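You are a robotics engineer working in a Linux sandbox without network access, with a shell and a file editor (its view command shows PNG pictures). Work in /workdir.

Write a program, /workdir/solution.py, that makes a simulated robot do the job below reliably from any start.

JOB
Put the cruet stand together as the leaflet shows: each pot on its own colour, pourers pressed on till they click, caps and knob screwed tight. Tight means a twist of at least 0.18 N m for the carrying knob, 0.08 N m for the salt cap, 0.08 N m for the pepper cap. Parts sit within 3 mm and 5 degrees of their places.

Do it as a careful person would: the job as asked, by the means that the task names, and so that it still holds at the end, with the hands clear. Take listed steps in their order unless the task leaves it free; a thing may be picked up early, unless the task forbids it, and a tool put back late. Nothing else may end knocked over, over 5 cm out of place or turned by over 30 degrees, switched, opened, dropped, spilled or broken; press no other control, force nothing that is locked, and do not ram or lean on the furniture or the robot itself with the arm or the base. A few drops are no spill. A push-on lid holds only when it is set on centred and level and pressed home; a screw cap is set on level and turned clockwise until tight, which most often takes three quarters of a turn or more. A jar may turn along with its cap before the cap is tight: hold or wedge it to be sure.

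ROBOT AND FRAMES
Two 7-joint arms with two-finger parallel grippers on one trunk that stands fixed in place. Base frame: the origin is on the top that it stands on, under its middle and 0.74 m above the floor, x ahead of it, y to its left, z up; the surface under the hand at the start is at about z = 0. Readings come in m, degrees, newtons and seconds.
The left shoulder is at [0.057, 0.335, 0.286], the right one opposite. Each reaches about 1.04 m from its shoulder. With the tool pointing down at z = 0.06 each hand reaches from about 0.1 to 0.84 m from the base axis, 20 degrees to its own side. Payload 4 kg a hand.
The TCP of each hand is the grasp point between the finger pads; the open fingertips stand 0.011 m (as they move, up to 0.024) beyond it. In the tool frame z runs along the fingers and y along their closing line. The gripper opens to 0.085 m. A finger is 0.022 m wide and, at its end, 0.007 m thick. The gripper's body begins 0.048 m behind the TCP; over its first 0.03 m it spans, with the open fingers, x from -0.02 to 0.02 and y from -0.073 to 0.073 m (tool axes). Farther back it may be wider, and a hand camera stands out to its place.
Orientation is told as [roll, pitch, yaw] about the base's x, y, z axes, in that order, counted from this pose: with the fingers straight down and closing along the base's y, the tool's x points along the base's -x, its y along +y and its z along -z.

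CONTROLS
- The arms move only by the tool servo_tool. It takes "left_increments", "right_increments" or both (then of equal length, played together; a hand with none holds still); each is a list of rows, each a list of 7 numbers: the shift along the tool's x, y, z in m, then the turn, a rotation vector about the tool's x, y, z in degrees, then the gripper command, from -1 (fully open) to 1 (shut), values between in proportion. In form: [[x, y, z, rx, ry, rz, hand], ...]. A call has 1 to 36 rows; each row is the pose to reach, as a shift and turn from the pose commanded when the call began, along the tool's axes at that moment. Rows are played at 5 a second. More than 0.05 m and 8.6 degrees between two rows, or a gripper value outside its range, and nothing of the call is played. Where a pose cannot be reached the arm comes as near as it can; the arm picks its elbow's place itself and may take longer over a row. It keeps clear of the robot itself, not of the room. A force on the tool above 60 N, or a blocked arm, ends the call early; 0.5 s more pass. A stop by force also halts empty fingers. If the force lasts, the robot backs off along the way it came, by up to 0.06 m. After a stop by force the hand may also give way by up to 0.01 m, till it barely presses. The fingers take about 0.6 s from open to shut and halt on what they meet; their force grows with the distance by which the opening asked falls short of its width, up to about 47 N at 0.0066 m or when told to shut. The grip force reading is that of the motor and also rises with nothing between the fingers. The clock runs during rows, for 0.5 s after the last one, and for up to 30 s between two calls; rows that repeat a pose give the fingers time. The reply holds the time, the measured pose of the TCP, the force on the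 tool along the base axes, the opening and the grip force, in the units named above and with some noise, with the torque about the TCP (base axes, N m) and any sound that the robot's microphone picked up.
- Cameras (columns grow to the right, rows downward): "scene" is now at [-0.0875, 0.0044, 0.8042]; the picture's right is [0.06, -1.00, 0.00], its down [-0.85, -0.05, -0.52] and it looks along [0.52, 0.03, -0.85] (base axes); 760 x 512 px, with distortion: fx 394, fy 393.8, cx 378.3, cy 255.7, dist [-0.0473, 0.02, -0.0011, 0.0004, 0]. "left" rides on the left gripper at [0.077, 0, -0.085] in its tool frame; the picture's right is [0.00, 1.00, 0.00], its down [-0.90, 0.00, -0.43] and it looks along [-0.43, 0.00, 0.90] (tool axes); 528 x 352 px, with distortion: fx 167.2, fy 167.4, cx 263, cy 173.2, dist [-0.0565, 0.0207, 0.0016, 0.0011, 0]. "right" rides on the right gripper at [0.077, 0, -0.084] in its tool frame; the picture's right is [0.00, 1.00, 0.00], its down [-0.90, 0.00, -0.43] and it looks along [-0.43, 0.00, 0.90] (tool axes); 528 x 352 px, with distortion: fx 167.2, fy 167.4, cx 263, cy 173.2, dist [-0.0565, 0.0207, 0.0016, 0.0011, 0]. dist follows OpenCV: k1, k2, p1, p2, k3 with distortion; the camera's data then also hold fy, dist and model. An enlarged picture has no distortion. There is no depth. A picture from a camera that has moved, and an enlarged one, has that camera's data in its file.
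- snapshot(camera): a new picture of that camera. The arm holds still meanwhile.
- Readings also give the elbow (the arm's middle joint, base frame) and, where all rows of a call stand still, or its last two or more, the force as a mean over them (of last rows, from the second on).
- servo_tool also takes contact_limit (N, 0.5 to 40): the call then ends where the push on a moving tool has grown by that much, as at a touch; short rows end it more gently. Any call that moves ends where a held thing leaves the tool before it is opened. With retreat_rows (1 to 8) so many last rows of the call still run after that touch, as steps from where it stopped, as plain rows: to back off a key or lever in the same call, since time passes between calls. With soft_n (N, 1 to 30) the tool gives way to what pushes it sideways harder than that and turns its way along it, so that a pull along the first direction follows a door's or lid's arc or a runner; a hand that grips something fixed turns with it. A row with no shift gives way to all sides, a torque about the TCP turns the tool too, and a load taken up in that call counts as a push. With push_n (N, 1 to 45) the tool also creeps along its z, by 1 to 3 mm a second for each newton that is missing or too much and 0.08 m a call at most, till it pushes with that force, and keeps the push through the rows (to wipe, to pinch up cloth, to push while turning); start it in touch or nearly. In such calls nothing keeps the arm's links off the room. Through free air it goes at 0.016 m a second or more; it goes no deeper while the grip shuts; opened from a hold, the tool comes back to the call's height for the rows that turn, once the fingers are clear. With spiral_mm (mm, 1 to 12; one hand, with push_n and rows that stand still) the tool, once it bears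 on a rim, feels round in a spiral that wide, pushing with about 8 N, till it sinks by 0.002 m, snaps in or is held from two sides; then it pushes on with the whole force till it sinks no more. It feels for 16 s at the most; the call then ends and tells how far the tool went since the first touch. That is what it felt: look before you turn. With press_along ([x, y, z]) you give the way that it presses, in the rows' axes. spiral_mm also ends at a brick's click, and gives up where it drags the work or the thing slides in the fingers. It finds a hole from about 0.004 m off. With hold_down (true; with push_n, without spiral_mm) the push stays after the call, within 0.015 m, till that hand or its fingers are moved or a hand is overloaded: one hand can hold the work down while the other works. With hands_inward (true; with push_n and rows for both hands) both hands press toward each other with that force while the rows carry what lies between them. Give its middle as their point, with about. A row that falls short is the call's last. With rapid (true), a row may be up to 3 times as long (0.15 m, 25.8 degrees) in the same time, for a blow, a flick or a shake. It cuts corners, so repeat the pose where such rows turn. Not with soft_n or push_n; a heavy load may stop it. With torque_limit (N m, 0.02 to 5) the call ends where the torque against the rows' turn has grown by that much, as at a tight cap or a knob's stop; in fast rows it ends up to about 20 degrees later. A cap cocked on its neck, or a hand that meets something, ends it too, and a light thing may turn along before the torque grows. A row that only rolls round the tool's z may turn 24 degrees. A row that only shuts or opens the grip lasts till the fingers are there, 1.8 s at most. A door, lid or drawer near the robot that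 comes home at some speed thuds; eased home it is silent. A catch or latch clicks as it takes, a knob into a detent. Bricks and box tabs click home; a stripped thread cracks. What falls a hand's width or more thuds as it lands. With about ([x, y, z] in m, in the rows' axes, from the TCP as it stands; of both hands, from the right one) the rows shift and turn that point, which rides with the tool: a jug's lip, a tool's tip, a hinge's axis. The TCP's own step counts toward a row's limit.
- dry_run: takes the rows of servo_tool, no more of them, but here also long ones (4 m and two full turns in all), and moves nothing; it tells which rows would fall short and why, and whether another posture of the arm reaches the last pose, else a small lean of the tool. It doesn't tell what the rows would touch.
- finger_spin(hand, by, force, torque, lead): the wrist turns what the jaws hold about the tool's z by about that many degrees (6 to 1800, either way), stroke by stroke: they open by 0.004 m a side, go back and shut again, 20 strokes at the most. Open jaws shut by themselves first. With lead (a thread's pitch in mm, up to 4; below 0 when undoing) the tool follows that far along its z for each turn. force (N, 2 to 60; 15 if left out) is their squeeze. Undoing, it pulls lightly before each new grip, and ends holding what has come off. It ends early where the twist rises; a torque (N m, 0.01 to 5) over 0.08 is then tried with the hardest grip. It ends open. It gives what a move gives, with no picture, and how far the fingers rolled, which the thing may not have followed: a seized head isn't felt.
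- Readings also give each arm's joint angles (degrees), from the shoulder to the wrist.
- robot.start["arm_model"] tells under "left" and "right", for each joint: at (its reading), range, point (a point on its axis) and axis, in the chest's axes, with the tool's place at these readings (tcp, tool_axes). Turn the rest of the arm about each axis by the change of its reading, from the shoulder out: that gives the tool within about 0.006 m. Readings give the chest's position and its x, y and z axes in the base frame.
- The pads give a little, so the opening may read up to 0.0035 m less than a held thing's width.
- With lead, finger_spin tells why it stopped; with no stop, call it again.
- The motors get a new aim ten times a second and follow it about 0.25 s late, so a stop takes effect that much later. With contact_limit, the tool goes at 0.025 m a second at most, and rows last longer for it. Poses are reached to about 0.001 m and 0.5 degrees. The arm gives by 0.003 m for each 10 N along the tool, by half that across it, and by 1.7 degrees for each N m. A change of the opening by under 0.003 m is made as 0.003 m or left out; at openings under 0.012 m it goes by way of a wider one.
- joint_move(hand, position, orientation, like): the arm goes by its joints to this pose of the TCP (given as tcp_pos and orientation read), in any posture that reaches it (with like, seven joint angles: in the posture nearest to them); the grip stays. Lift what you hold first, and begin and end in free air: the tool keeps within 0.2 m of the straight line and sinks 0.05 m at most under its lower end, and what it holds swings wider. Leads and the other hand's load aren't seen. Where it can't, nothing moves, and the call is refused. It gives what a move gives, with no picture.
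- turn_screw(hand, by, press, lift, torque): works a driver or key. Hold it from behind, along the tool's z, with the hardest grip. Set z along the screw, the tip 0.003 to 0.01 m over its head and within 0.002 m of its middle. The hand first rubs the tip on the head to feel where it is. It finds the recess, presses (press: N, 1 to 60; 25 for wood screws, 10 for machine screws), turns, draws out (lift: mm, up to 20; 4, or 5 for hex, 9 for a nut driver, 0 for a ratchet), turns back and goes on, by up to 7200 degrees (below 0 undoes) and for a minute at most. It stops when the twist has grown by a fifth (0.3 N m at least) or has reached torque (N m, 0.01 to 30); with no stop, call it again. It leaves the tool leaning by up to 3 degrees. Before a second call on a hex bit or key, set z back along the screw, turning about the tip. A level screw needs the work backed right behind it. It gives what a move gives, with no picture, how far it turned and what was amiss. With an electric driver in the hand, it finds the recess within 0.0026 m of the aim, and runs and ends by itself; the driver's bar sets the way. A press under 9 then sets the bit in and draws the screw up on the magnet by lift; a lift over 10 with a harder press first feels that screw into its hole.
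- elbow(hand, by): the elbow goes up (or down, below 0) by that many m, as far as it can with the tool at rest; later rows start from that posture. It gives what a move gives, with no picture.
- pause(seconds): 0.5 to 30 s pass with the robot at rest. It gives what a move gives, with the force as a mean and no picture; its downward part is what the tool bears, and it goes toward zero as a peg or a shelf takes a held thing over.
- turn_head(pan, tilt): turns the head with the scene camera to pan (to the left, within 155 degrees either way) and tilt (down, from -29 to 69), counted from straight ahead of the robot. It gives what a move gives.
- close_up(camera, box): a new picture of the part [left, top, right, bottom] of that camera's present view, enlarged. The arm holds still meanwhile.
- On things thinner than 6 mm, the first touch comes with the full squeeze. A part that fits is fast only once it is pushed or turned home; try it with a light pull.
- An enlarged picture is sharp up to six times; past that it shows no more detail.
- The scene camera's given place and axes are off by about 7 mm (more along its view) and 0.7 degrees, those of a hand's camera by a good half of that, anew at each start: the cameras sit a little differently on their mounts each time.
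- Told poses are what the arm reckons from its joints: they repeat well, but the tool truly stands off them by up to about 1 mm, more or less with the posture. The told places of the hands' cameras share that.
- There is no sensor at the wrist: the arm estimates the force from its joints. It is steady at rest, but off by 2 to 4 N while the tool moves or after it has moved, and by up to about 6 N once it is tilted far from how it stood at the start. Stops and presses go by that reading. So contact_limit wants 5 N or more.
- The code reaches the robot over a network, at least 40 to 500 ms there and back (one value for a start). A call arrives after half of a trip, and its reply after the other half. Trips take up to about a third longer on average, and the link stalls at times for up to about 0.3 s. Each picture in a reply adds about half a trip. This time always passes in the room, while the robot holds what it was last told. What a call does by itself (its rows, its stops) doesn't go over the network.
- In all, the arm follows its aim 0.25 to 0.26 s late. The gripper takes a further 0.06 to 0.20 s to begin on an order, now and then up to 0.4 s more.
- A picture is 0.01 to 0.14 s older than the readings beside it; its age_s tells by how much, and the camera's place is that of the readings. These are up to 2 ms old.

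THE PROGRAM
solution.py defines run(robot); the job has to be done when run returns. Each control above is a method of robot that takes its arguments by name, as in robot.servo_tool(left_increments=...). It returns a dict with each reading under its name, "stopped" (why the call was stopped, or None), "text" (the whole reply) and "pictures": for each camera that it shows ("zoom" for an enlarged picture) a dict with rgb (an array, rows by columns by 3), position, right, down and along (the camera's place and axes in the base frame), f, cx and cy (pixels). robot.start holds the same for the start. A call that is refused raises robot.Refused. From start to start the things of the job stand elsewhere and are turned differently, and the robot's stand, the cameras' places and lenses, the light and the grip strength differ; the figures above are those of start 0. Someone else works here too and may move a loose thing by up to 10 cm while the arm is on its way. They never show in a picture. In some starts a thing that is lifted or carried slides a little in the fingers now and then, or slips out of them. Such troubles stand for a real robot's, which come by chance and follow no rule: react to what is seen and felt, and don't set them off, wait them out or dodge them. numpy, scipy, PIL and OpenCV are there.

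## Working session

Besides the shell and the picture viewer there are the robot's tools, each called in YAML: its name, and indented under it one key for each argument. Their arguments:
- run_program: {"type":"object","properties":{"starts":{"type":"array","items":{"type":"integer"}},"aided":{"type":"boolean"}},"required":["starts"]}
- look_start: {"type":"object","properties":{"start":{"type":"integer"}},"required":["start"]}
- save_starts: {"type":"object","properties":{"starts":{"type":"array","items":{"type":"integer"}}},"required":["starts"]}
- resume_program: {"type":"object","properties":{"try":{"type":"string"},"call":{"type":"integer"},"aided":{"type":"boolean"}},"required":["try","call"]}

Start 0 reads:
clock: 0.0
left_tcp_pos: [0.4802, 0.2545, 0.2559]
left_orientation: [0.0, -0.1, 0.1]
left_force: [0.0, 0.0, 0.0]
left_wrist_torque: [0.0, 0.0, 0.0]
left_grip_width: 0.0853
left_grasp_force: 0.0
left_joint angles: [-32.3, 35.4, -70.2, 91.9, 34.0, 77.1, 137.6]
left_elbow: [0.2569, 0.4662, 0.632]
right_tcp_pos: [0.4266, -0.1723, 0.2769]
right_orientation: [0.0, 0.0, 0.0]
right_force: [0.0, 0.0, 0.0]
right_wrist_torque: [0.0, 0.0, 0.0]
right_grip_width: 0.0853
right_grasp_force: 0.2
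right_joint angles: [-10.7, 20.0, -46.0, 94.6, 15.0, 71.8, 141.7]
right_elbow: [0.196, -0.3631, 0.683]
chest position: [-0.0001, 0.0001, 0.2859]
chest axes: [[1.0, 0.0004, 0.0], [-0.0004, 1.0, 0.0], [0.0, 0.0, 1.0]]
head pan, tilt: [3.5, 58.5]
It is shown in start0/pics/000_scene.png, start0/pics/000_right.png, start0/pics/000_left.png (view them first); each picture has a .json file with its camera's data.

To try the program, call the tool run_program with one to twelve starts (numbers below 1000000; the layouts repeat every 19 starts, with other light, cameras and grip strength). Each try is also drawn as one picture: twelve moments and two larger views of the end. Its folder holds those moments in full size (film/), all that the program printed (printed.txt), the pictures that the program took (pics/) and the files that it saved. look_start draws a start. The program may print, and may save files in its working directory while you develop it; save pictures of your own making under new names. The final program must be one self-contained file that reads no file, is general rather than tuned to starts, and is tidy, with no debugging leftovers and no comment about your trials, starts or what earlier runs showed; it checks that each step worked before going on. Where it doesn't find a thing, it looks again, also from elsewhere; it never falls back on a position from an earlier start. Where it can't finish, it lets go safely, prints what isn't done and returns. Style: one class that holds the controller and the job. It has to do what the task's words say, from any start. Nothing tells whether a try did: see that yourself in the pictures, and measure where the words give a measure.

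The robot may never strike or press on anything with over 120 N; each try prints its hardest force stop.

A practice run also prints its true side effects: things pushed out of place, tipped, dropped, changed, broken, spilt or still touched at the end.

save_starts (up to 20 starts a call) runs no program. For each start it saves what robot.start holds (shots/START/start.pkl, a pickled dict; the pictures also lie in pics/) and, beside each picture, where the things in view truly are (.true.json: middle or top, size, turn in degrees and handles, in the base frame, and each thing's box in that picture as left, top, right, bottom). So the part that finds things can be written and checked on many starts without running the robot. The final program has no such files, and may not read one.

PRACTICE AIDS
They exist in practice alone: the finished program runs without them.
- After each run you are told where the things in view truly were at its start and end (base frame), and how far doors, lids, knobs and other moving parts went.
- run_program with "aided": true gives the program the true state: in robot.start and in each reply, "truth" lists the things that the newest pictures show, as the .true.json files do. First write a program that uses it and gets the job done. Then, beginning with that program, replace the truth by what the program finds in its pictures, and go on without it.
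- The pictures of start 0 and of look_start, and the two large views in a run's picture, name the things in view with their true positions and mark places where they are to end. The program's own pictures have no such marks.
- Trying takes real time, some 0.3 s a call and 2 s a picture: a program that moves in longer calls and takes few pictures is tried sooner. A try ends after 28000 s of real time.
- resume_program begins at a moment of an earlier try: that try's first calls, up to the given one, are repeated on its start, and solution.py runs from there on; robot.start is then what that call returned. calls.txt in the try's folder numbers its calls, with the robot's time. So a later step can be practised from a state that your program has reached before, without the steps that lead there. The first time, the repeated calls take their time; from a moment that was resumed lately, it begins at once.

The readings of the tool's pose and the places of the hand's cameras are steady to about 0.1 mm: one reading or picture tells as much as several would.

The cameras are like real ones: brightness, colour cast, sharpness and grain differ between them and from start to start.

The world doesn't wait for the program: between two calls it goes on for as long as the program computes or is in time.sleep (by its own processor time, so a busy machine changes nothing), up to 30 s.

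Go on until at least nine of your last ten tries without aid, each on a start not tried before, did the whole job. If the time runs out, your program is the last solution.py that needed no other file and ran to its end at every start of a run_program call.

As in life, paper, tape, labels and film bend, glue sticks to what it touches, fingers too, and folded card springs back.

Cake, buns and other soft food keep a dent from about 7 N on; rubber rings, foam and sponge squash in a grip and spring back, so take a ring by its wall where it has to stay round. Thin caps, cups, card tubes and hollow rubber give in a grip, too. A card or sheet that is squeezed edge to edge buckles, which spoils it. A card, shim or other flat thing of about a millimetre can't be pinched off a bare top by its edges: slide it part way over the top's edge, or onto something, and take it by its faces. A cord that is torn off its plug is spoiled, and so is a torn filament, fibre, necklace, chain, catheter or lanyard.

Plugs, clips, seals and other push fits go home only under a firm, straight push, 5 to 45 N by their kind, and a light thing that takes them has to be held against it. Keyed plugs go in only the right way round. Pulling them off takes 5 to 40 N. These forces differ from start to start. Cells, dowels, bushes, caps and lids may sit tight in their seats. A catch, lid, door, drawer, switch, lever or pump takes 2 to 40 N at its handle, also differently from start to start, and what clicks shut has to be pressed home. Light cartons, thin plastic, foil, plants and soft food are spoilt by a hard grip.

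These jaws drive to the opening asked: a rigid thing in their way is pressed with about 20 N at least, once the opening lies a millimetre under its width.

```bash
cd /workdir; ls -laR . | head -50; for f in start0/pics/*.json; do echo $f; cat $f; echo; done; nproc; free -g; python3 -V
```

```text
.:
total 16
drwxr-xr-x  4 agent agent 4096 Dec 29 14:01 .
drwxr-xr-x 22 root  root  4096 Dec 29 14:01 ..
drwxr-xr-x  2 agent agent 4096 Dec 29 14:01 pics
drwxr-xr-x  3 agent agent 4096 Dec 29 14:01 start0

./pics:
total 8
drwxr-xr-x 2 agent agent 4096 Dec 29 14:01 .
drwxr-xr-x 4 agent agent 4096 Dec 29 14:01 ..

./start0:
total 12
drwxr-xr-x 3 agent agent 4096 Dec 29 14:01 .
drwxr-xr-x 4 agent agent 4096 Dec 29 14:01 ..
drwxr-xr-x 2 agent agent 4096 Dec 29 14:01 pics

./start0/pics:
total 1268
drwxr-xr-x 2 agent agent   4096 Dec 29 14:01 .
drwxr-xr-x 3 agent agent   4096 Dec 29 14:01 ..
-rw-r--r-- 1 agent agent    274 Jan  1  1970 000_left.json
-rw-r--r-- 1 agent agent 311287 Jan  1  1970 000_left.png
-rw-r--r-- 1 agent agent    273 Jan  1  1970 000_right.json
-rw-r--r-- 1 agent agent 303061 Jan  1  1970 000_right.png
-rw-r--r-- 1 agent agent    273 Jan  1  1970 000_scene.json
-rw-r--r-- 1 agent agent 661553 Jan  1  1970 000_scene.png
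start0/pics/000_left.json
{"position": [0.4035, 0.2548, 0.3415], "right": [-0.001, 1.0, -0.0015], "down": [0.9021, 0.0016, 0.4314], "along": [0.4314, -0.0009, -0.9021], "f": 167.2, "cx": 263.0, "cy": 173.2, "fy": 167.4, "dist": [-0.0565, 0.0207, 0.0016, 0.0011, 0], "model": "radial", "age_s": 0.084}
start0/pics/000_right.json
{"position": [0.3491, -0.172, 0.362], "right": [-0.0007, 1.0, -0.0008], "down": [0.9022, 0.001, 0.4315], "along": [0.4315, -0.0005, -0.9022], "f": 167.2, "cx": 263.0, "cy": 173.2, "fy": 167.4, "dist": [-0.0565, 0.0207, 0.0016, 0.0011, 0], "model": "radial", "age_s": 0.086}
start0/pics/000_scene.json
{"position": [-0.0875, 0.0044, 0.8042], "right": [0.061, -0.9981, 0.0], "down": [-0.8508, -0.052, -0.5229], "along": [0.522, 0.0319, -0.8524], "f": 394.0, "cx": 378.3, "cy": 255.7, "fy": 393.8, "dist": [-0.0473, 0.02, -0.0011, 0.0004, 0], "model": "radial", "age_s": 0.086}
2
               total        used        free      shared  buff/cache   available
Mem:               3           0           3           0           0           3
Swap:              0           0           0
Python 3.13.15
```

View /workdir/start0/pics/000_scene.png

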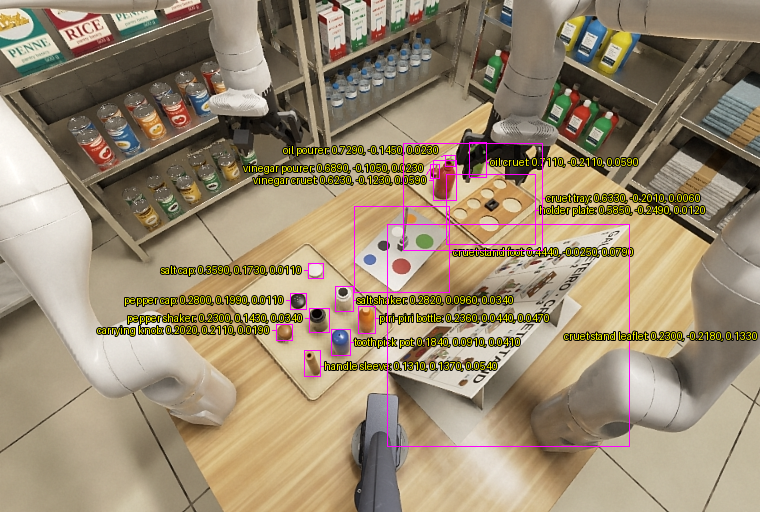

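View /workdir/start0/pics/000_right.png

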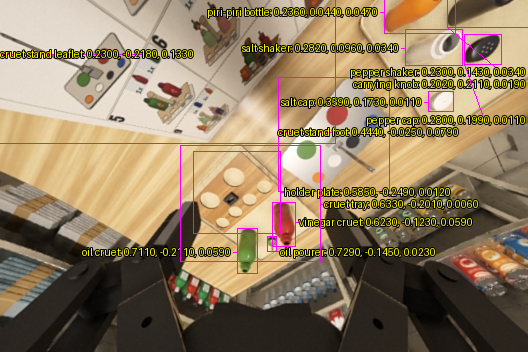

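View /workdir/start0/pics/000_left.png

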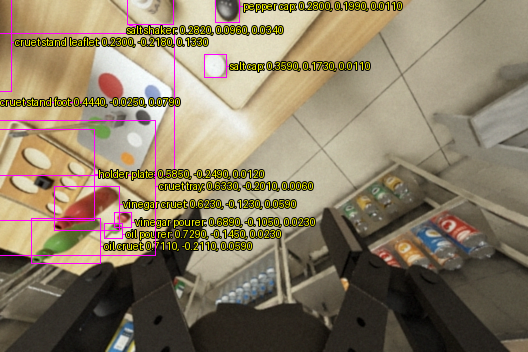

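save_starts:
  starts: [0,1,2,3,4,5,6,7,8,9,10,11,12,13,14,15,16,17,18]

```text
shots/0: start.pkl, pics/000_scene.true.json, pics/000_right.true.json, pics/000_left.true.json
shots/1: start.pkl, pics/000_scene.true.json, pics/000_right.true.json, pics/000_left.true.json
shots/2: start.pkl, pics/000_scene.true.json, pics/000_right.true.json, pics/000_left.true.json
shots/3: start.pkl, pics/000_scene.true.json, pics/000_right.true.json, pics/000_left.true.json
shots/4: start.pkl, pics/000_scene.true.json, pics/000_right.true.json, pics/000_left.true.json
shots/5: start.pkl, pics/000_scene.true.json, pics/000_right.true.json, pics/000_left.true.json
shots/6: start.pkl, pics/000_scene.true.json, pics/000_right.true.json, pics/000_left.true.json
shots/7: start.pkl, pics/000_scene.true.json, pics/000_right.true.json, pics/000_left.true.json
shots/8: start.pkl, pics/000_scene.true.json, pics/000_right.true.json, pics/000_left.true.json
shots/9: start.pkl, pics/000_scene.true.json, pics/000_right.true.json, pics/000_left.true.json
shots/10: start.pkl, pics/000_scene.true.json, pics/000_right.true.json, pics/000_left.true.json
shots/11: start.pkl, pics/000_scene.true.json, pics/000_right.true.json, pics/000_left.true.json
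shots/12: start.pkl, pics/000_scene.true.json, pics/000_right.true.json, pics/000_left.true.json
shots/13: start.pkl, pics/000_scene.true.json, pics/000_right.true.json, pics/000_left.true.json
shots/14: start.pkl, pics/000_scene.true.json, pics/000_right.true.json, pics/000_left.true.json
shots/15: start.pkl, pics/000_scene.true.json, pics/000_right.true.json, pics/000_left.true.json
shots/16: start.pkl, pics/000_scene.true.json, pics/000_right.true.json, pics/000_left.true.json
shots/17: start.pkl, pics/000_scene.true.json, pics/000_right.true.json, pics/000_left.true.json
shots/18: start.pkl, pics/000_scene.true.json, pics/000_right.true.json, pics/000_left.true.json
```

```bash
cd /workdir; ls -R shots/0; cat shots/0/pics/000_scene.true.json; echo; python3 -c "
import pickle
d=pickle.load(open('shots/0/start.pkl','rb'))
for k,v in d.items():
    if k=='pictures':
        for c,p in v.items():
            print(c,{a:(b if a!='rgb' else b.shape) for a,b in p.items()})
    else: print(k,':',v)
"; pip list 2>/dev/null
```

```text
shots/0:
pics
start.pkl

shots/0/pics:
000_left.json
000_left.png
000_left.true.json
000_right.json
000_right.png
000_right.true.json
000_scene.json
000_scene.png
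000_scene.true.json
{"time_s": 0.0, "things": [{"name": "cruet stand foot", "centre": [0.444, -0.025, 0.079], "size": [0.216, 0.134, 0.157], "yaw": 144.0, "tilt": 0, "foot_top_z": [0.0, 0.157], "box": [354, 206, 449, 292]}, {"name": "holder plate", "centre": [0.585, -0.249, 0.012], "size": [0.208, 0.126, 0.016], "yaw": 135.0, "tilt": 0, "foot_top_z": [0.004, 0.02], "box": [446, 174, 535, 244]}, {"name": "handle sleeve", "centre": [0.131, 0.137, 0.054], "size": [0.018, 0.018, 0.1], "yaw": 138.0, "tilt": 0, "foot_top_z": [0.004, 0.104], "box": [304, 350, 320, 376]}, {"name": "oil cruet", "centre": [0.711, -0.211, 0.059], "size": [0.048, 0.048, 0.11], "yaw": 135.0, "tilt": 0, "foot_top_z": [0.004, 0.114], "box": [469, 142, 486, 177]}, {"name": "vinegar cruet", "centre": [0.623, -0.123, 0.059], "size": [0.048, 0.048, 0.11], "yaw": 135.0, "tilt": 0, "foot_top_z": [0.004, 0.114], "box": [433, 160, 456, 200]}, {"name": "salt shaker", "centre": [0.282, 0.096, 0.034], "size": [0.034, 0.034, 0.06], "yaw": 138.0, "tilt": 0, "foot_top_z": [0.004, 0.064], "box": [335, 286, 353, 311]}, {"name": "pepper shaker", "centre": [0.23, 0.143, 0.034], "size": [0.034, 0.034, 0.06], "yaw": 138.0, "tilt": 0, "foot_top_z": [0.004, 0.064], "box": [309, 308, 329, 332]}, {"name": "piri-piri bottle", "centre": [0.236, 0.044, 0.047], "size": [0.034, 0.034, 0.086], "yaw": 138.0, "tilt": 0, "foot_top_z": [0.004, 0.09], "box": [358, 306, 375, 333]}, {"name": "toothpick pot", "centre": [0.184, 0.091, 0.041], "size": [0.034, 0.034, 0.073], "yaw": 138.0, "tilt": 0, "foot_top_z": [0.004, 0.077], "box": [331, 329, 350, 355]}, {"name": "carrying knob", "centre": [0.202, 0.211, 0.019], "size": [0.03, 0.03, 0.03], "yaw": -134.0, "tilt": 0, "foot_top_z": [0.004, 0.035], "box": [276, 324, 292, 340]}, {"name": "oil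 pourer", "centre": [0.729, -0.145, 0.023], "size": [0.026, 0.026, 0.038], "yaw": 135.0, "tilt": 0, "foot_top_z": [0.004, 0.042], "box": [445, 155, 455, 166]}, {"name": "vinegar pourer", "centre": [0.689, -0.105, 0.023], "size": [0.026, 0.026, 0.038], "yaw": 135.0, "tilt": 0, "foot_top_z": [0.004, 0.042], "box": [430, 164, 439, 178]}, {"name": "salt cap", "centre": [0.359, 0.173, 0.011], "size": [0.034, 0.034, 0.014], "yaw": -104.0, "tilt": 0, "foot_top_z": [0.004, 0.018], "box": [308, 263, 323, 278]}, {"name": "pepper cap", "centre": [0.28, 0.199, 0.011], "size": [0.034, 0.034, 0.014], "yaw": 138.0, "tilt": 0, "foot_top_z": [0.004, 0.018], "box": [290, 293, 306, 309]}, {"name": "cruet stand leaflet", "centre": [0.23, -0.218, 0.133], "size": [0.42, 0.193, 0.265], "yaw": 137.0, "tilt": 0, "foot_top_z": [0.0, 0.265], "box": [387, 224, 629, 446]}, {"name": "cruet tray", "centre": [0.633, -0.201, 0.006], "size": [0.23, 0.3, 0.012], "yaw": 135.0, "tilt": 0, "foot_top_z": [0.0, 0.012], "box": [403, 143, 542, 250]}]}
stopped : None
text : clock: 0.0
left_tcp_pos: [0.4802, 0.2545, 0.2559]
left_orientation: [0.0, -0.1, 0.1]
left_force: [0.0, 0.0, 0.0]
left_wrist_torque: [0.0, 0.0, 0.0]
left_grip_width: 0.0853
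left_grasp_force: 0.0
left_joint angles: [-32.3, 35.4, -70.2, 91.9, 34.0, 77.1, 137.6]
left_elbow: [0.2569, 0.4662, 0.632]
right_tcp_pos: [0.4266, -0.1723, 0.2769]
right_orientation: [0.0, 0.0, 0.0]
right_force: [0.0, 0.0, 0.0]
right_wrist_torque: [0.0, 0.0, 0.0]
right_grip_width: 0.0853
right_grasp_force: 0.2
right_joint angles: [-10.7, 20.0, -46.0, 94.6, 15.0, 71.8, 141.7]
right_elbow: [0.196, -0.3631, 0.683]
chest position: [-0.0001, 0.0001, 0.2859]
chest axes: [[1.0, 0.0004, 0.0], [-0.0004, 1.0, 0.0], [0.0, 0.0, 1.0]]
head pan, tilt: [3.5, 58.5]
clock : 0.0
left_tcp_pos : [0.4802, 0.2545, 0.2559]
left_orientation : [0.0, -0.1, 0.1]
left_force : [0.0, 0.0, 0.0]
left_wrist_torque : [0.0, 0.0, 0.0]
left_grip_width : 0.0853
left_grasp_force : 0.0
left_joint angles : [-32.3, 35.4, -70.2, 91.9, 34.0, 77.1, 137.6]
left_elbow : [0.2569, 0.4662, 0.632]
right_tcp_pos : [0.4266, -0.1723, 0.2769]
right_orientation : [0.0, 0.0, 0.0]
right_force : [0.0, 0.0, 0.0]
right_wrist_torque : [0.0, 0.0, 0.0]
right_grip_width : 0.0853
right_grasp_force : 0.2
right_joint angles : [-10.7, 20.0, -46.0, 94.6, 15.0, 71.8, 141.7]
right_elbow : [0.196, -0.3631, 0.683]
chest position : [-0.0001, 0.0001, 0.2859]
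chest axes : [[1.0, 0.0004, 0.0], [-0.0004, 1.0, 0.0], [0.0, 0.0, 1.0]]
head pan, tilt : [3.5, 58.5]
scene {'position': array([-0.0875,  0.0044,  0.8042]), 'right': array([ 0.061 , -0.9981,  0.    ]), 'down': array([-0.8508, -0.052 , -0.5229]), 'along': array([ 0.522 ,  0.0319, -0.8524]), 'f': 394.0, 'cx': 378.3, 'cy': 255.7, 'fy': 393.8, 'dist': array([-0.0473,  0.02  , -0.0011,  0.0004,  0.    ]), 'model': 'radial', 'age_s': 0.086, 'rgb': (512, 760, 3)}
right {'position': array([ 0.3491, -0.172 ,  0.362 ]), 'right': array([-7.e-04,  1.e+00, -8.e-04]), 'down': array([0.9022, 0.001 , 0.4315]), 'along': array([ 4.315e-01, -5.000e-04, -9.022e-01]), 'f': 167.2, 'cx': 263.0, 'cy': 173.2, 'fy': 167.4, 'dist': array([-0.0565,  0.0207,  0.0016,  0.0011,  0.    ]), 'model': 'radial', 'age_s': 0.086, 'rgb': (352, 528, 3)}
left {'position': array([0.4035, 0.2548, 0.3415]), 'right': array([-0.001 ,  1.    , -0.0015]), 'down': array([0.9021, 0.0016, 0.4314]), 'along': array([ 4.314e-01, -9.000e-04, -9.021e-01]), 'f': 167.2, 'cx': 263.0, 'cy': 173.2, 'fy': 167.4, 'dist': array([-0.0565,  0.0207,  0.0016,  0.0011,  0.    ]), 'model': 'radial', 'age_s': 0.084, 'rgb': (352, 528, 3)}
arm_model : {'left': {'at': [-32.3, 35.42, -70.19, 91.86, 34.02, 77.08, 137.57], 'range': [[-175.0, 175.0], [-126.0, 126.0], [-175.0, 175.0], [2.0, 145.0], [-175.0, 175.0], [-117.0, 117.0], [-175.0, 175.0]], 'point': [[0.06, 0.33, -0.1283], [0.0571, 0.3345, 0.0], [0.1568, 0.4051, 0.1715], [0.2568, 0.4658, 0.3464], [0.4039, 0.3244, 0.3035], [0.4801, 0.2546, 0.2799], [0.4801, 0.2544, 0.1124]], 'axis': [[0.0, 0.0, -1.0], [-0.5344, 0.8452, 0.0], [0.4898, 0.3097, 0.815], [0.4669, 0.6962, -0.5452], [0.72, -0.6573, -0.2227], [0.6743, 0.7385, 0.0003], [0.0009, -0.0004, -1.0]], 'slides': [False, False, False, False,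 False, False, False], 'tcp': [0.4802, 0.2544, -0.0296], 'tool_axes': [[-1.0, -0.0005, -0.0009], [-0.0005, 1.0, -0.0004], [0.0009, -0.0004, -1.0]]}, 'right': {'at': [-10.72, 19.96, -46.04, 94.64, 15.0, 71.76, 141.68], 'range': [[-175.0, 175.0], [-126.0, 126.0], [-175.0, 175.0], [2.0, 145.0], [-175.0, 175.0], [-117.0, 117.0], [-175.0, 175.0]], 'point': [[0.06, -0.33, -0.1283], [0.059, -0.3353, 0.0], [0.1284, -0.3549, 0.1978], [0.1955, -0.3631, 0.3971], [0.3475, -0.2352, 0.3336], [0.4263, -0.1727, 0.3005], [0.4263, -0.1725, 0.1331]], 'axis': [[0.0, 0.0, 1.0], [0.1861, 0.9825, 0.0], [-0.3354, 0.0635, -0.9399], [-0.5356, 0.8079, 0.2457], [-0.7454, -0.5891, 0.3122], [-0.6201, 0.7845, -0.0002], [-0.0007, -0.0004, 1.0]], 'slides': [False, False, False, False, False, False, False], 'tcp': [0.4264, -0.1724, -0.009], 'tool_axes': [[-1.0, -0.0001, -0.0007], [-0.0001, 1.0, 0.0004], [0.0007, 0.0004, -1.0]]}}
```

```bash
cd /workdir; python3 -c "
import json
for s in range(19):
    th={}
    for c in ['scene','left','right']:
        d=json.load(open(f'shots/{s}/pics/000_{c}.true.json'))
        for t in d['things']: th[t['name']]=t
    print('---',s)
    for n,t in th.items():
        print('  ',n,t['centre'],t['size'],t['yaw'],t['tilt'],t['foot_top_z'], {k:v for k,v in t.items() if k not in ('name','centre','size','yaw','tilt','foot_top_z','box')} or '')
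" | head -120
python3 -c "
from PIL import Image
import numpy as np
for k in range(5):
    W=Image.new('RGB',(1520,1024))
    for i in range(4):
        s=k*4+i
        if s>18: break
        W.paste(Image.open(f'shots/{s}/pics/000_scene.png').convert('RGB'),((i%2)*760,(i//2)*512))
    W.save(f'/tmp/m{k}.png')
"; python3 -c "
import numpy,scipy,cv2,PIL
print(numpy.__version__,scipy.__version__,cv2.__version__,PIL.__version__)
import pkgutil
print([m.name for m in pkgutil.iter_modules() if 'site-packages' in str(m.module_finder)])"; which gcc g++ cc
```

```text
--- 0
   cruet stand foot [0.444, -0.025, 0.079] [0.216, 0.134, 0.157] 144.0 0 [0.0, 0.157] 
   holder plate [0.585, -0.249, 0.012] [0.208, 0.126, 0.016] 135.0 0 [0.004, 0.02] 
   handle sleeve [0.131, 0.137, 0.054] [0.018, 0.018, 0.1] 138.0 0 [0.004, 0.104] 
   oil cruet [0.711, -0.211, 0.059] [0.048, 0.048, 0.11] 135.0 0 [0.004, 0.114] 
   vinegar cruet [0.623, -0.123, 0.059] [0.048, 0.048, 0.11] 135.0 0 [0.004, 0.114] 
   salt shaker [0.282, 0.096, 0.034] [0.034, 0.034, 0.06] 138.0 0 [0.004, 0.064] 
   pepper shaker [0.23, 0.143, 0.034] [0.034, 0.034, 0.06] 138.0 0 [0.004, 0.064] 
   piri-piri bottle [0.236, 0.044, 0.047] [0.034, 0.034, 0.086] 138.0 0 [0.004, 0.09] 
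   toothpick pot [0.184, 0.091, 0.041] [0.034, 0.034, 0.073] 138.0 0 [0.004, 0.077] 
   carrying knob [0.202, 0.211, 0.019] [0.03, 0.03, 0.03] -134.0 0 [0.004, 0.035] 
   oil pourer [0.729, -0.145, 0.023] [0.026, 0.026, 0.038] 135.0 0 [0.004, 0.042] 
   vinegar pourer [0.689, -0.105, 0.023] [0.026, 0.026, 0.038] 135.0 0 [0.004, 0.042] 
   salt cap [0.359, 0.173, 0.011] [0.034, 0.034, 0.014] -104.0 0 [0.004, 0.018] 
   pepper cap [0.28, 0.199, 0.011] [0.034, 0.034, 0.014] 138.0 0 [0.004, 0.018] 
   cruet stand leaflet [0.23, -0.218, 0.133] [0.42, 0.193, 0.265] 137.0 0 [0.0, 0.265] 
   cruet tray [0.633, -0.201, 0.006] [0.23, 0.3, 0.012] 135.0 0 [0.0, 0.012] 
--- 1
   cruet stand foot [0.511, 0.071, 0.079] [0.216, 0.134, 0.157] 104.0 0 [0.0, 0.157] 
   holder plate [0.434, -0.198, 0.012] [0.208, 0.126, 0.016] 88.0 0 [0.004, 0.02] 
   handle sleeve [0.4, 0.4, 0.054] [0.018, 0.018, 0.1] 90.0 0 [0.004, 0.104] 
   oil cruet [0.548, -0.263, 0.059] [0.048, 0.048, 0.11] 88.0 0 [0.004, 0.114] 
   vinegar cruet [0.551, -0.139, 0.059] [0.048, 0.048, 0.11] 88.0 0 [0.004, 0.114] 
   salt shaker [0.47, 0.26, 0.034] [0.034, 0.034, 0.06] 90.0 0 [0.004, 0.064] 
   pepper shaker [0.507, 0.312, 0.034] [0.034, 0.034, 0.06] -171.0 0 [0.004, 0.064] 
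   piri-piri bottle [0.4, 0.26, 0.047] [0.034, 0.034, 0.086] 90.0 0 [0.004, 0.09] 
   toothpick pot [0.4, 0.33, 0.041] [0.034, 0.034, 0.073] 90.0 0 [0.004, 0.077] 
   carrying knob [0.47, 0.4, 0.019] [0.03, 0.03, 0.03] 90.0 0 [0.004, 0.035] 
   oil pourer [0.609, -0.231, 0.023] [0.026, 0.026, 0.038] 88.0 0 [0.004, 0.042] 
   vinegar pourer [0.61, -0.175, 0.023] [0.026, 0.026, 0.038] 88.0 0 [0.004, 0.042] 
   salt cap [0.573, 0.282, 0.011] [0.034, 0.034, 0.014] 134.0 0 [0.004, 0.018] 
   pepper cap [0.54, 0.37, 0.011] [0.034, 0.034, 0.014] -108.0 0 [0.004, 0.018] 
   cruet stand leaflet [0.188, 0.047, 0.133] [0.42, 0.193, 0.265] 81.0 0 [0.0, 0.265] 
   shaker tray [0.505, 0.33, 0.013] [0.23, 0.3, 0.026] 90.0 0 [0.0, 0.026] 
--- 2
   cruet stand foot [0.507, -0.02, 0.079] [0.216, 0.134, 0.157] 90.0 0 [0.0, 0.157] 
   holder plate [0.437, -0.29, 0.012] [0.208, 0.126, 0.016] 90.0 0 [0.004, 0.02] 
   handle sleeve [0.392, 0.306, 0.054] [0.018, 0.018, 0.1] 92.0 0 [0.004, 0.104] 
   oil cruet [0.553, -0.352, 0.059] [0.048, 0.048, 0.11] 90.0 0 [0.004, 0.114] 
   vinegar cruet [0.553, -0.228, 0.059] [0.048, 0.048, 0.11] 90.0 0 [0.004, 0.114] 
   salt shaker [0.466, 0.167, 0.034] [0.034, 0.034, 0.06] 92.0 0 [0.004, 0.064] 
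   pepper shaker [0.464, 0.237, 0.034] [0.034, 0.034, 0.06] 92.0 0 [0.004, 0.064] 
   piri-piri bottle [0.396, 0.166, 0.047] [0.034, 0.034, 0.086] 92.0 0 [0.004, 0.09] 
   toothpick pot [0.394, 0.236, 0.041] [0.034, 0.034, 0.073] 92.0 0 [0.004, 0.077] 
   carrying knob [0.525, 0.324, 0.019] [0.03, 0.03, 0.03] -67.0 0 [0.004, 0.035] 
   oil pourer [0.613, -0.318, 0.023] [0.026, 0.026, 0.038] 90.0 0 [0.004, 0.042] 
   vinegar pourer [0.613, -0.262, 0.023] [0.026, 0.026, 0.038] 90.0 0 [0.004, 0.042] 
   salt cap [0.541, 0.17, 0.011] [0.034, 0.034, 0.014] 92.0 0 [0.004, 0.018] 
   pepper cap [0.539, 0.239, 0.011] [0.034, 0.034, 0.014] 92.0 0 [0.004, 0.018] 
   shaker tray [0.499, 0.238, 0.013] [0.23, 0.3, 0.026] 92.0 0 [0.0, 0.026] 
   cruet stand leaflet [0.189, 0.0, 0.133] [0.42, 0.193, 0.265] 81.0 0 [0.0, 0.265] 
--- 3
   cruet stand foot [0.492, -0.03, 0.079] [0.216, 0.134, 0.157] 88.0 0 [0.0, 0.157] 
   holder plate [0.437, -0.29, 0.012] [0.208, 0.126, 0.016] 90.0 0 [0.004, 0.02] 
   handle sleeve [0.4, 0.3, 0.054] [0.018, 0.018, 0.1] 90.0 0 [0.004, 0.104] 
   oil cruet [0.553, -0.352, 0.059] [0.048, 0.048, 0.11] 90.0 0 [0.004, 0.114] 
   vinegar cruet [0.553, -0.228, 0.059] [0.048, 0.048, 0.11] 90.0 0 [0.004, 0.114] 
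   salt shaker [0.47, 0.16, 0.034] [0.034, 0.034, 0.06] 90.0 0 [0.004, 0.064] 
   pepper shaker [0.47, 0.23, 0.034] [0.034, 0.034, 0.06] 90.0 0 [0.004, 0.064] 
   piri-piri bottle [0.4, 0.16, 0.047] [0.034, 0.034, 0.086] 90.0 0 [0.004, 0.09] 
   toothpick pot [0.4, 0.23, 0.041] [0.034, 0.034, 0.073] 90.0 0 [0.004, 0.077] 
   carrying knob [0.51, 0.314, 0.019] [0.03, 0.03, 0.03] 113.0 0 [0.004, 0.035] 
   oil pourer [0.613, -0.318, 0.023] [0.026, 0.026, 0.038] 90.0 0 [0.004, 0.042] 
   vinegar pourer [0.613, -0.262, 0.023] [0.026, 0.026, 0.038] 90.0 0 [0.004, 0.042] 
   salt cap [0.545, 0.16, 0.011] [0.034, 0.034, 0.014] 90.0 0 [0.004, 0.018] 
   pepper cap [0.529, 0.223, 0.011] [0.034, 0.034, 0.014] 91.0 0 [0.004, 0.018] 
   shaker tray [0.505, 0.23, 0.013] [0.23, 0.3, 0.026] 90.0 0 [0.0, 0.026] 
   cruet stand leaflet [0.186, 0.003, 0.133] [0.42, 0.193, 0.265] 96.0 0 [0.0, 0.265] 
--- 4
   cruet stand foot [0.48, 0.07, 0.079] [0.216, 0.134, 0.157] 90.0 0 [0.0, 0.157] 
   holder plate [0.437, -0.19, 0.012] [0.208, 0.126, 0.016] 90.0 0 [0.004, 0.02] 
   handle sleeve [0.4, 0.4, 0.054] [0.018, 0.018, 0.1] 90.0 0 [0.004, 0.104] 
   oil cruet [0.553, -0.252, 0.059] [0.048, 0.048, 0.11] 90.0 0 [0.004, 0.114] 
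   vinegar cruet [0.553, -0.128, 0.059] [0.048, 0.048, 0.11] 90.0 0 [0.004, 0.114] 
   salt shaker [0.47, 0.26, 0.034] [0.034, 0.034, 0.06] 90.0 0 [0.004, 0.064] 
   pepper shaker [0.457, 0.341, 0.034] [0.034, 0.034, 0.06] -155.0 0 [0.004, 0.064] 
   piri-piri bottle [0.4, 0.26, 0.047] [0.034, 0.034, 0.086] 90.0 0 [0.004, 0.09] 
   toothpick pot [0.4, 0.33, 0.041] [0.034, 0.034, 0.073] 90.0 0 [0.004, 0.077] 
   carrying knob [0.533, 0.416, 0.019] [0.03, 0.03, 0.03] 115.0 0 [0.004, 0.035] 
   oil pourer [0.613, -0.218, 0.023] [0.026, 0.026, 0.038] 90.0 0 [0.004, 0.042] 
   vinegar pourer [0.613, -0.162, 0.023] [0.026, 0.026, 0.038] 90.0 0 [0.004, 0.042] 
   salt cap [0.581, 0.197, 0.007] [0.034, 0.034, 0.014] -96.0 0 [0.0, 0.014] 
   pepper cap [0.525, 0.324, 0.011] [0.034, 0.034, 0.014] 86.0 0 [0.004, 0.018] 
   cruet tray [0.505, -0.19, 0.006] [0.23, 0.3, 0.012] 90.0 0 [0.0, 0.012] 
   shaker tray [0.505, 0.33, 0.013] [0.23, 0.3, 0.026] 90.0 0 [0.0, 0.026] 
--- 5
   cruet stand foot [0.482, -0.041, 0.079] [0.216, 0.134, 0.157] 88.0 0 [0.0, 0.157] 
   holder plate [0.437, -0.29, 0.012] [0.208, 0.126, 0.016] 90.0 0 [0.004, 0.02] 
   handle sleeve [0.4, 0.307, 0.054] [0.018, 0.018, 0.1] 88.0 0 [0.004, 0.104] 
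   oil cruet [0.553, -0.352, 0.059] [0.048, 0.048, 0.11] 90.0 0 [0.004, 0.114] 
   vinegar cruet [0.553, -0.228, 0.059] [0.048, 0.048, 0.11] 90.0 0 [0.004, 0.114] 
   salt shaker [0.464, 0.164, 0.034] [0.034, 0.034, 0.06] 88.0 0 [0.004, 0.064] 
   pepper shaker [0.455, 0.225, 0.034] [0.034, 0.034, 0.06] -174.0 0 [0.004, 0.064] 
   piri-piri bottle [0.394, 0.167, 0.047] [0.034, 0.034, 0.086] 88.0 0 [0.004, 0.09] 
   toothpick pot [0.397, 0.237, 0.041] [0.034, 0.034, 0.073] 88.0 0 [0.004, 0.077] 
   carrying knob [0.524, 0.308, 0.019] [0.03, 0.03, 0.03] 111.0 0 [0.004, 0.035] 
   oil pourer [0.613, -0.318, 0.023] [0.026, 0.026, 0.038] 90.0 0 [0.004, 0.042] 
   vinegar pourer [0.613, -0.262, 0.023] [0.026, 0.026, 0.038] 90.0 0 [0.004, 0.042] 
   salt cap [0.539, 0.161, 0.011] [0.034, 0.034, 0.014] 88.0 0 [0.004, 0.018] 
   pepper cap [0.542, 0.231, 0.011] [0.034, 0.034, 0.014] 88.0 0 [0.004, 0.018] 
   shaker tray [0.502, 0.233, 0.013] [0.23, 0.3, 0.026] 88.0 0 [0.0, 0.026] 
   cruet stand leaflet [0.211, -0.033, 0.133] [0.42, 0.193, 0.265] 84.0 0 [0.0, 0.265] 
--- 6
   cruet stand foot [0.48, 0.029, 0.079] [0.216, 0.134, 0.157] 98.0 0 [0.0, 0.157] 
   holder plate [0.437, -0.24, 0.012] [0.208, 0.126, 0.016] 90.0 0 [0.004, 0.02] 
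   handle sleeve [0.4, 0.35, 0.054] [0.018, 0.018, 0.1] 90.0 0 [0.004, 0.104] 
   oil cruet [0.553, -0.302, 0.059] [0.048, 0.048, 0.11] 90.0 0 [0.004, 0.114] 
   vinegar cruet [0.553, -0.178, 0.059] [0.048, 0.048, 0.11] 90.0 0 [0.004, 0.114] 
   salt shaker [0.47, 0.21, 0.034] [0.034, 0.034, 0.06] 90.0 0 [0.004, 0.064] 
   pepper shaker [0.46, 0.282, 0.034] [0.034, 0.034, 0.06] 144.0 0 [0.004, 0.064] 
   piri-piri bottle [0.4, 0.21, 0.047] [0.034, 0.034, 0.086] 90.0 0 [0.004, 0.09] 
   toothpick pot [0.4, 0.28, 0.041] [0.034, 0.034, 0.073] 90.0 0 [0.004, 0.077] 
   carrying knob [0.475, 0.361, 0.019] [0.03, 0.03, 0.03] 123.0 0 [0.004, 0.035] 
   oil pourer [0.613, -0.268, 0.023] [0.026, 0.026, 0.038] 90.0 0 [0.004, 0.042] 
   vinegar pourer [0.613, -0.212, 0.023] [0.026, 0.026, 0.038] 90.0 0 [0.004, 0.042] 
   salt cap [0.546, 0.226, 0.011] [0.034, 0.034, 0.014] 128.0 0 [0.004, 0.018] 
   pepper cap [0.545, 0.28, 0.011] [0.034, 0.034, 0.014] 90.0 0 [0.004, 0.018] 
   cruet tray [0.505, -0.24, 0.006] [0.23, 0.3, 0.012] 90.0 0 [0.0, 0.012] 
   cruet stand leaflet [0.195, -0.003, 0.133] [0.42, 0.193, 0.265] 85.0 0 [0.0, 0.265] 
--- 7
2.3.5 1.16.1 4.12.0 12.3.0
['OpenGL', 'PIL', 'absl', 'etils', 'fsspec', 'glfw', 'importlib_resources', 'mujoco', 'numpy', 'scipy', 'typing_extensions', 'zipp']Traceback (most recent call last):
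  File "<string>", line 10, in <module>
    print('  ',n,t['centre'],t['size'],t['yaw'],t['tilt'],t['foot_top_z'], {k:v for k,v in t.items() if k not in ('name','centre','size','yaw','tilt','foot_top_z','box')} or '')
    ~~~~~^^^^^^^^^^^^^^^^^^^^^^^^^^^^^^^^^^^^^^^^^^^^^^^^^^^^^^^^^^^^^^^^^^^^^^^^^^^^^^^^^^^^^^^^^^^^^^^^^^^^^^^^^^^^^^^^^^^^^^^^^^^^^^^^^^^^^^^^^^^^^^^^^^^^^^^^^^^^^^^^^^^^^^^^
BrokenPipeError: [Errno 32] Broken pipe
which: no gcc in (/usr/local/sbin:/usr/local/bin:/usr/sbin:/usr/bin:/sbin:/bin)
which: no g++ in (/usr/local/sbin:/usr/local/bin:/usr/sbin:/usr/bin:/sbin:/bin)
which: no cc in (/usr/local/sbin:/usr/local/bin:/usr/sbin:/usr/bin:/sbin:/bin)
```

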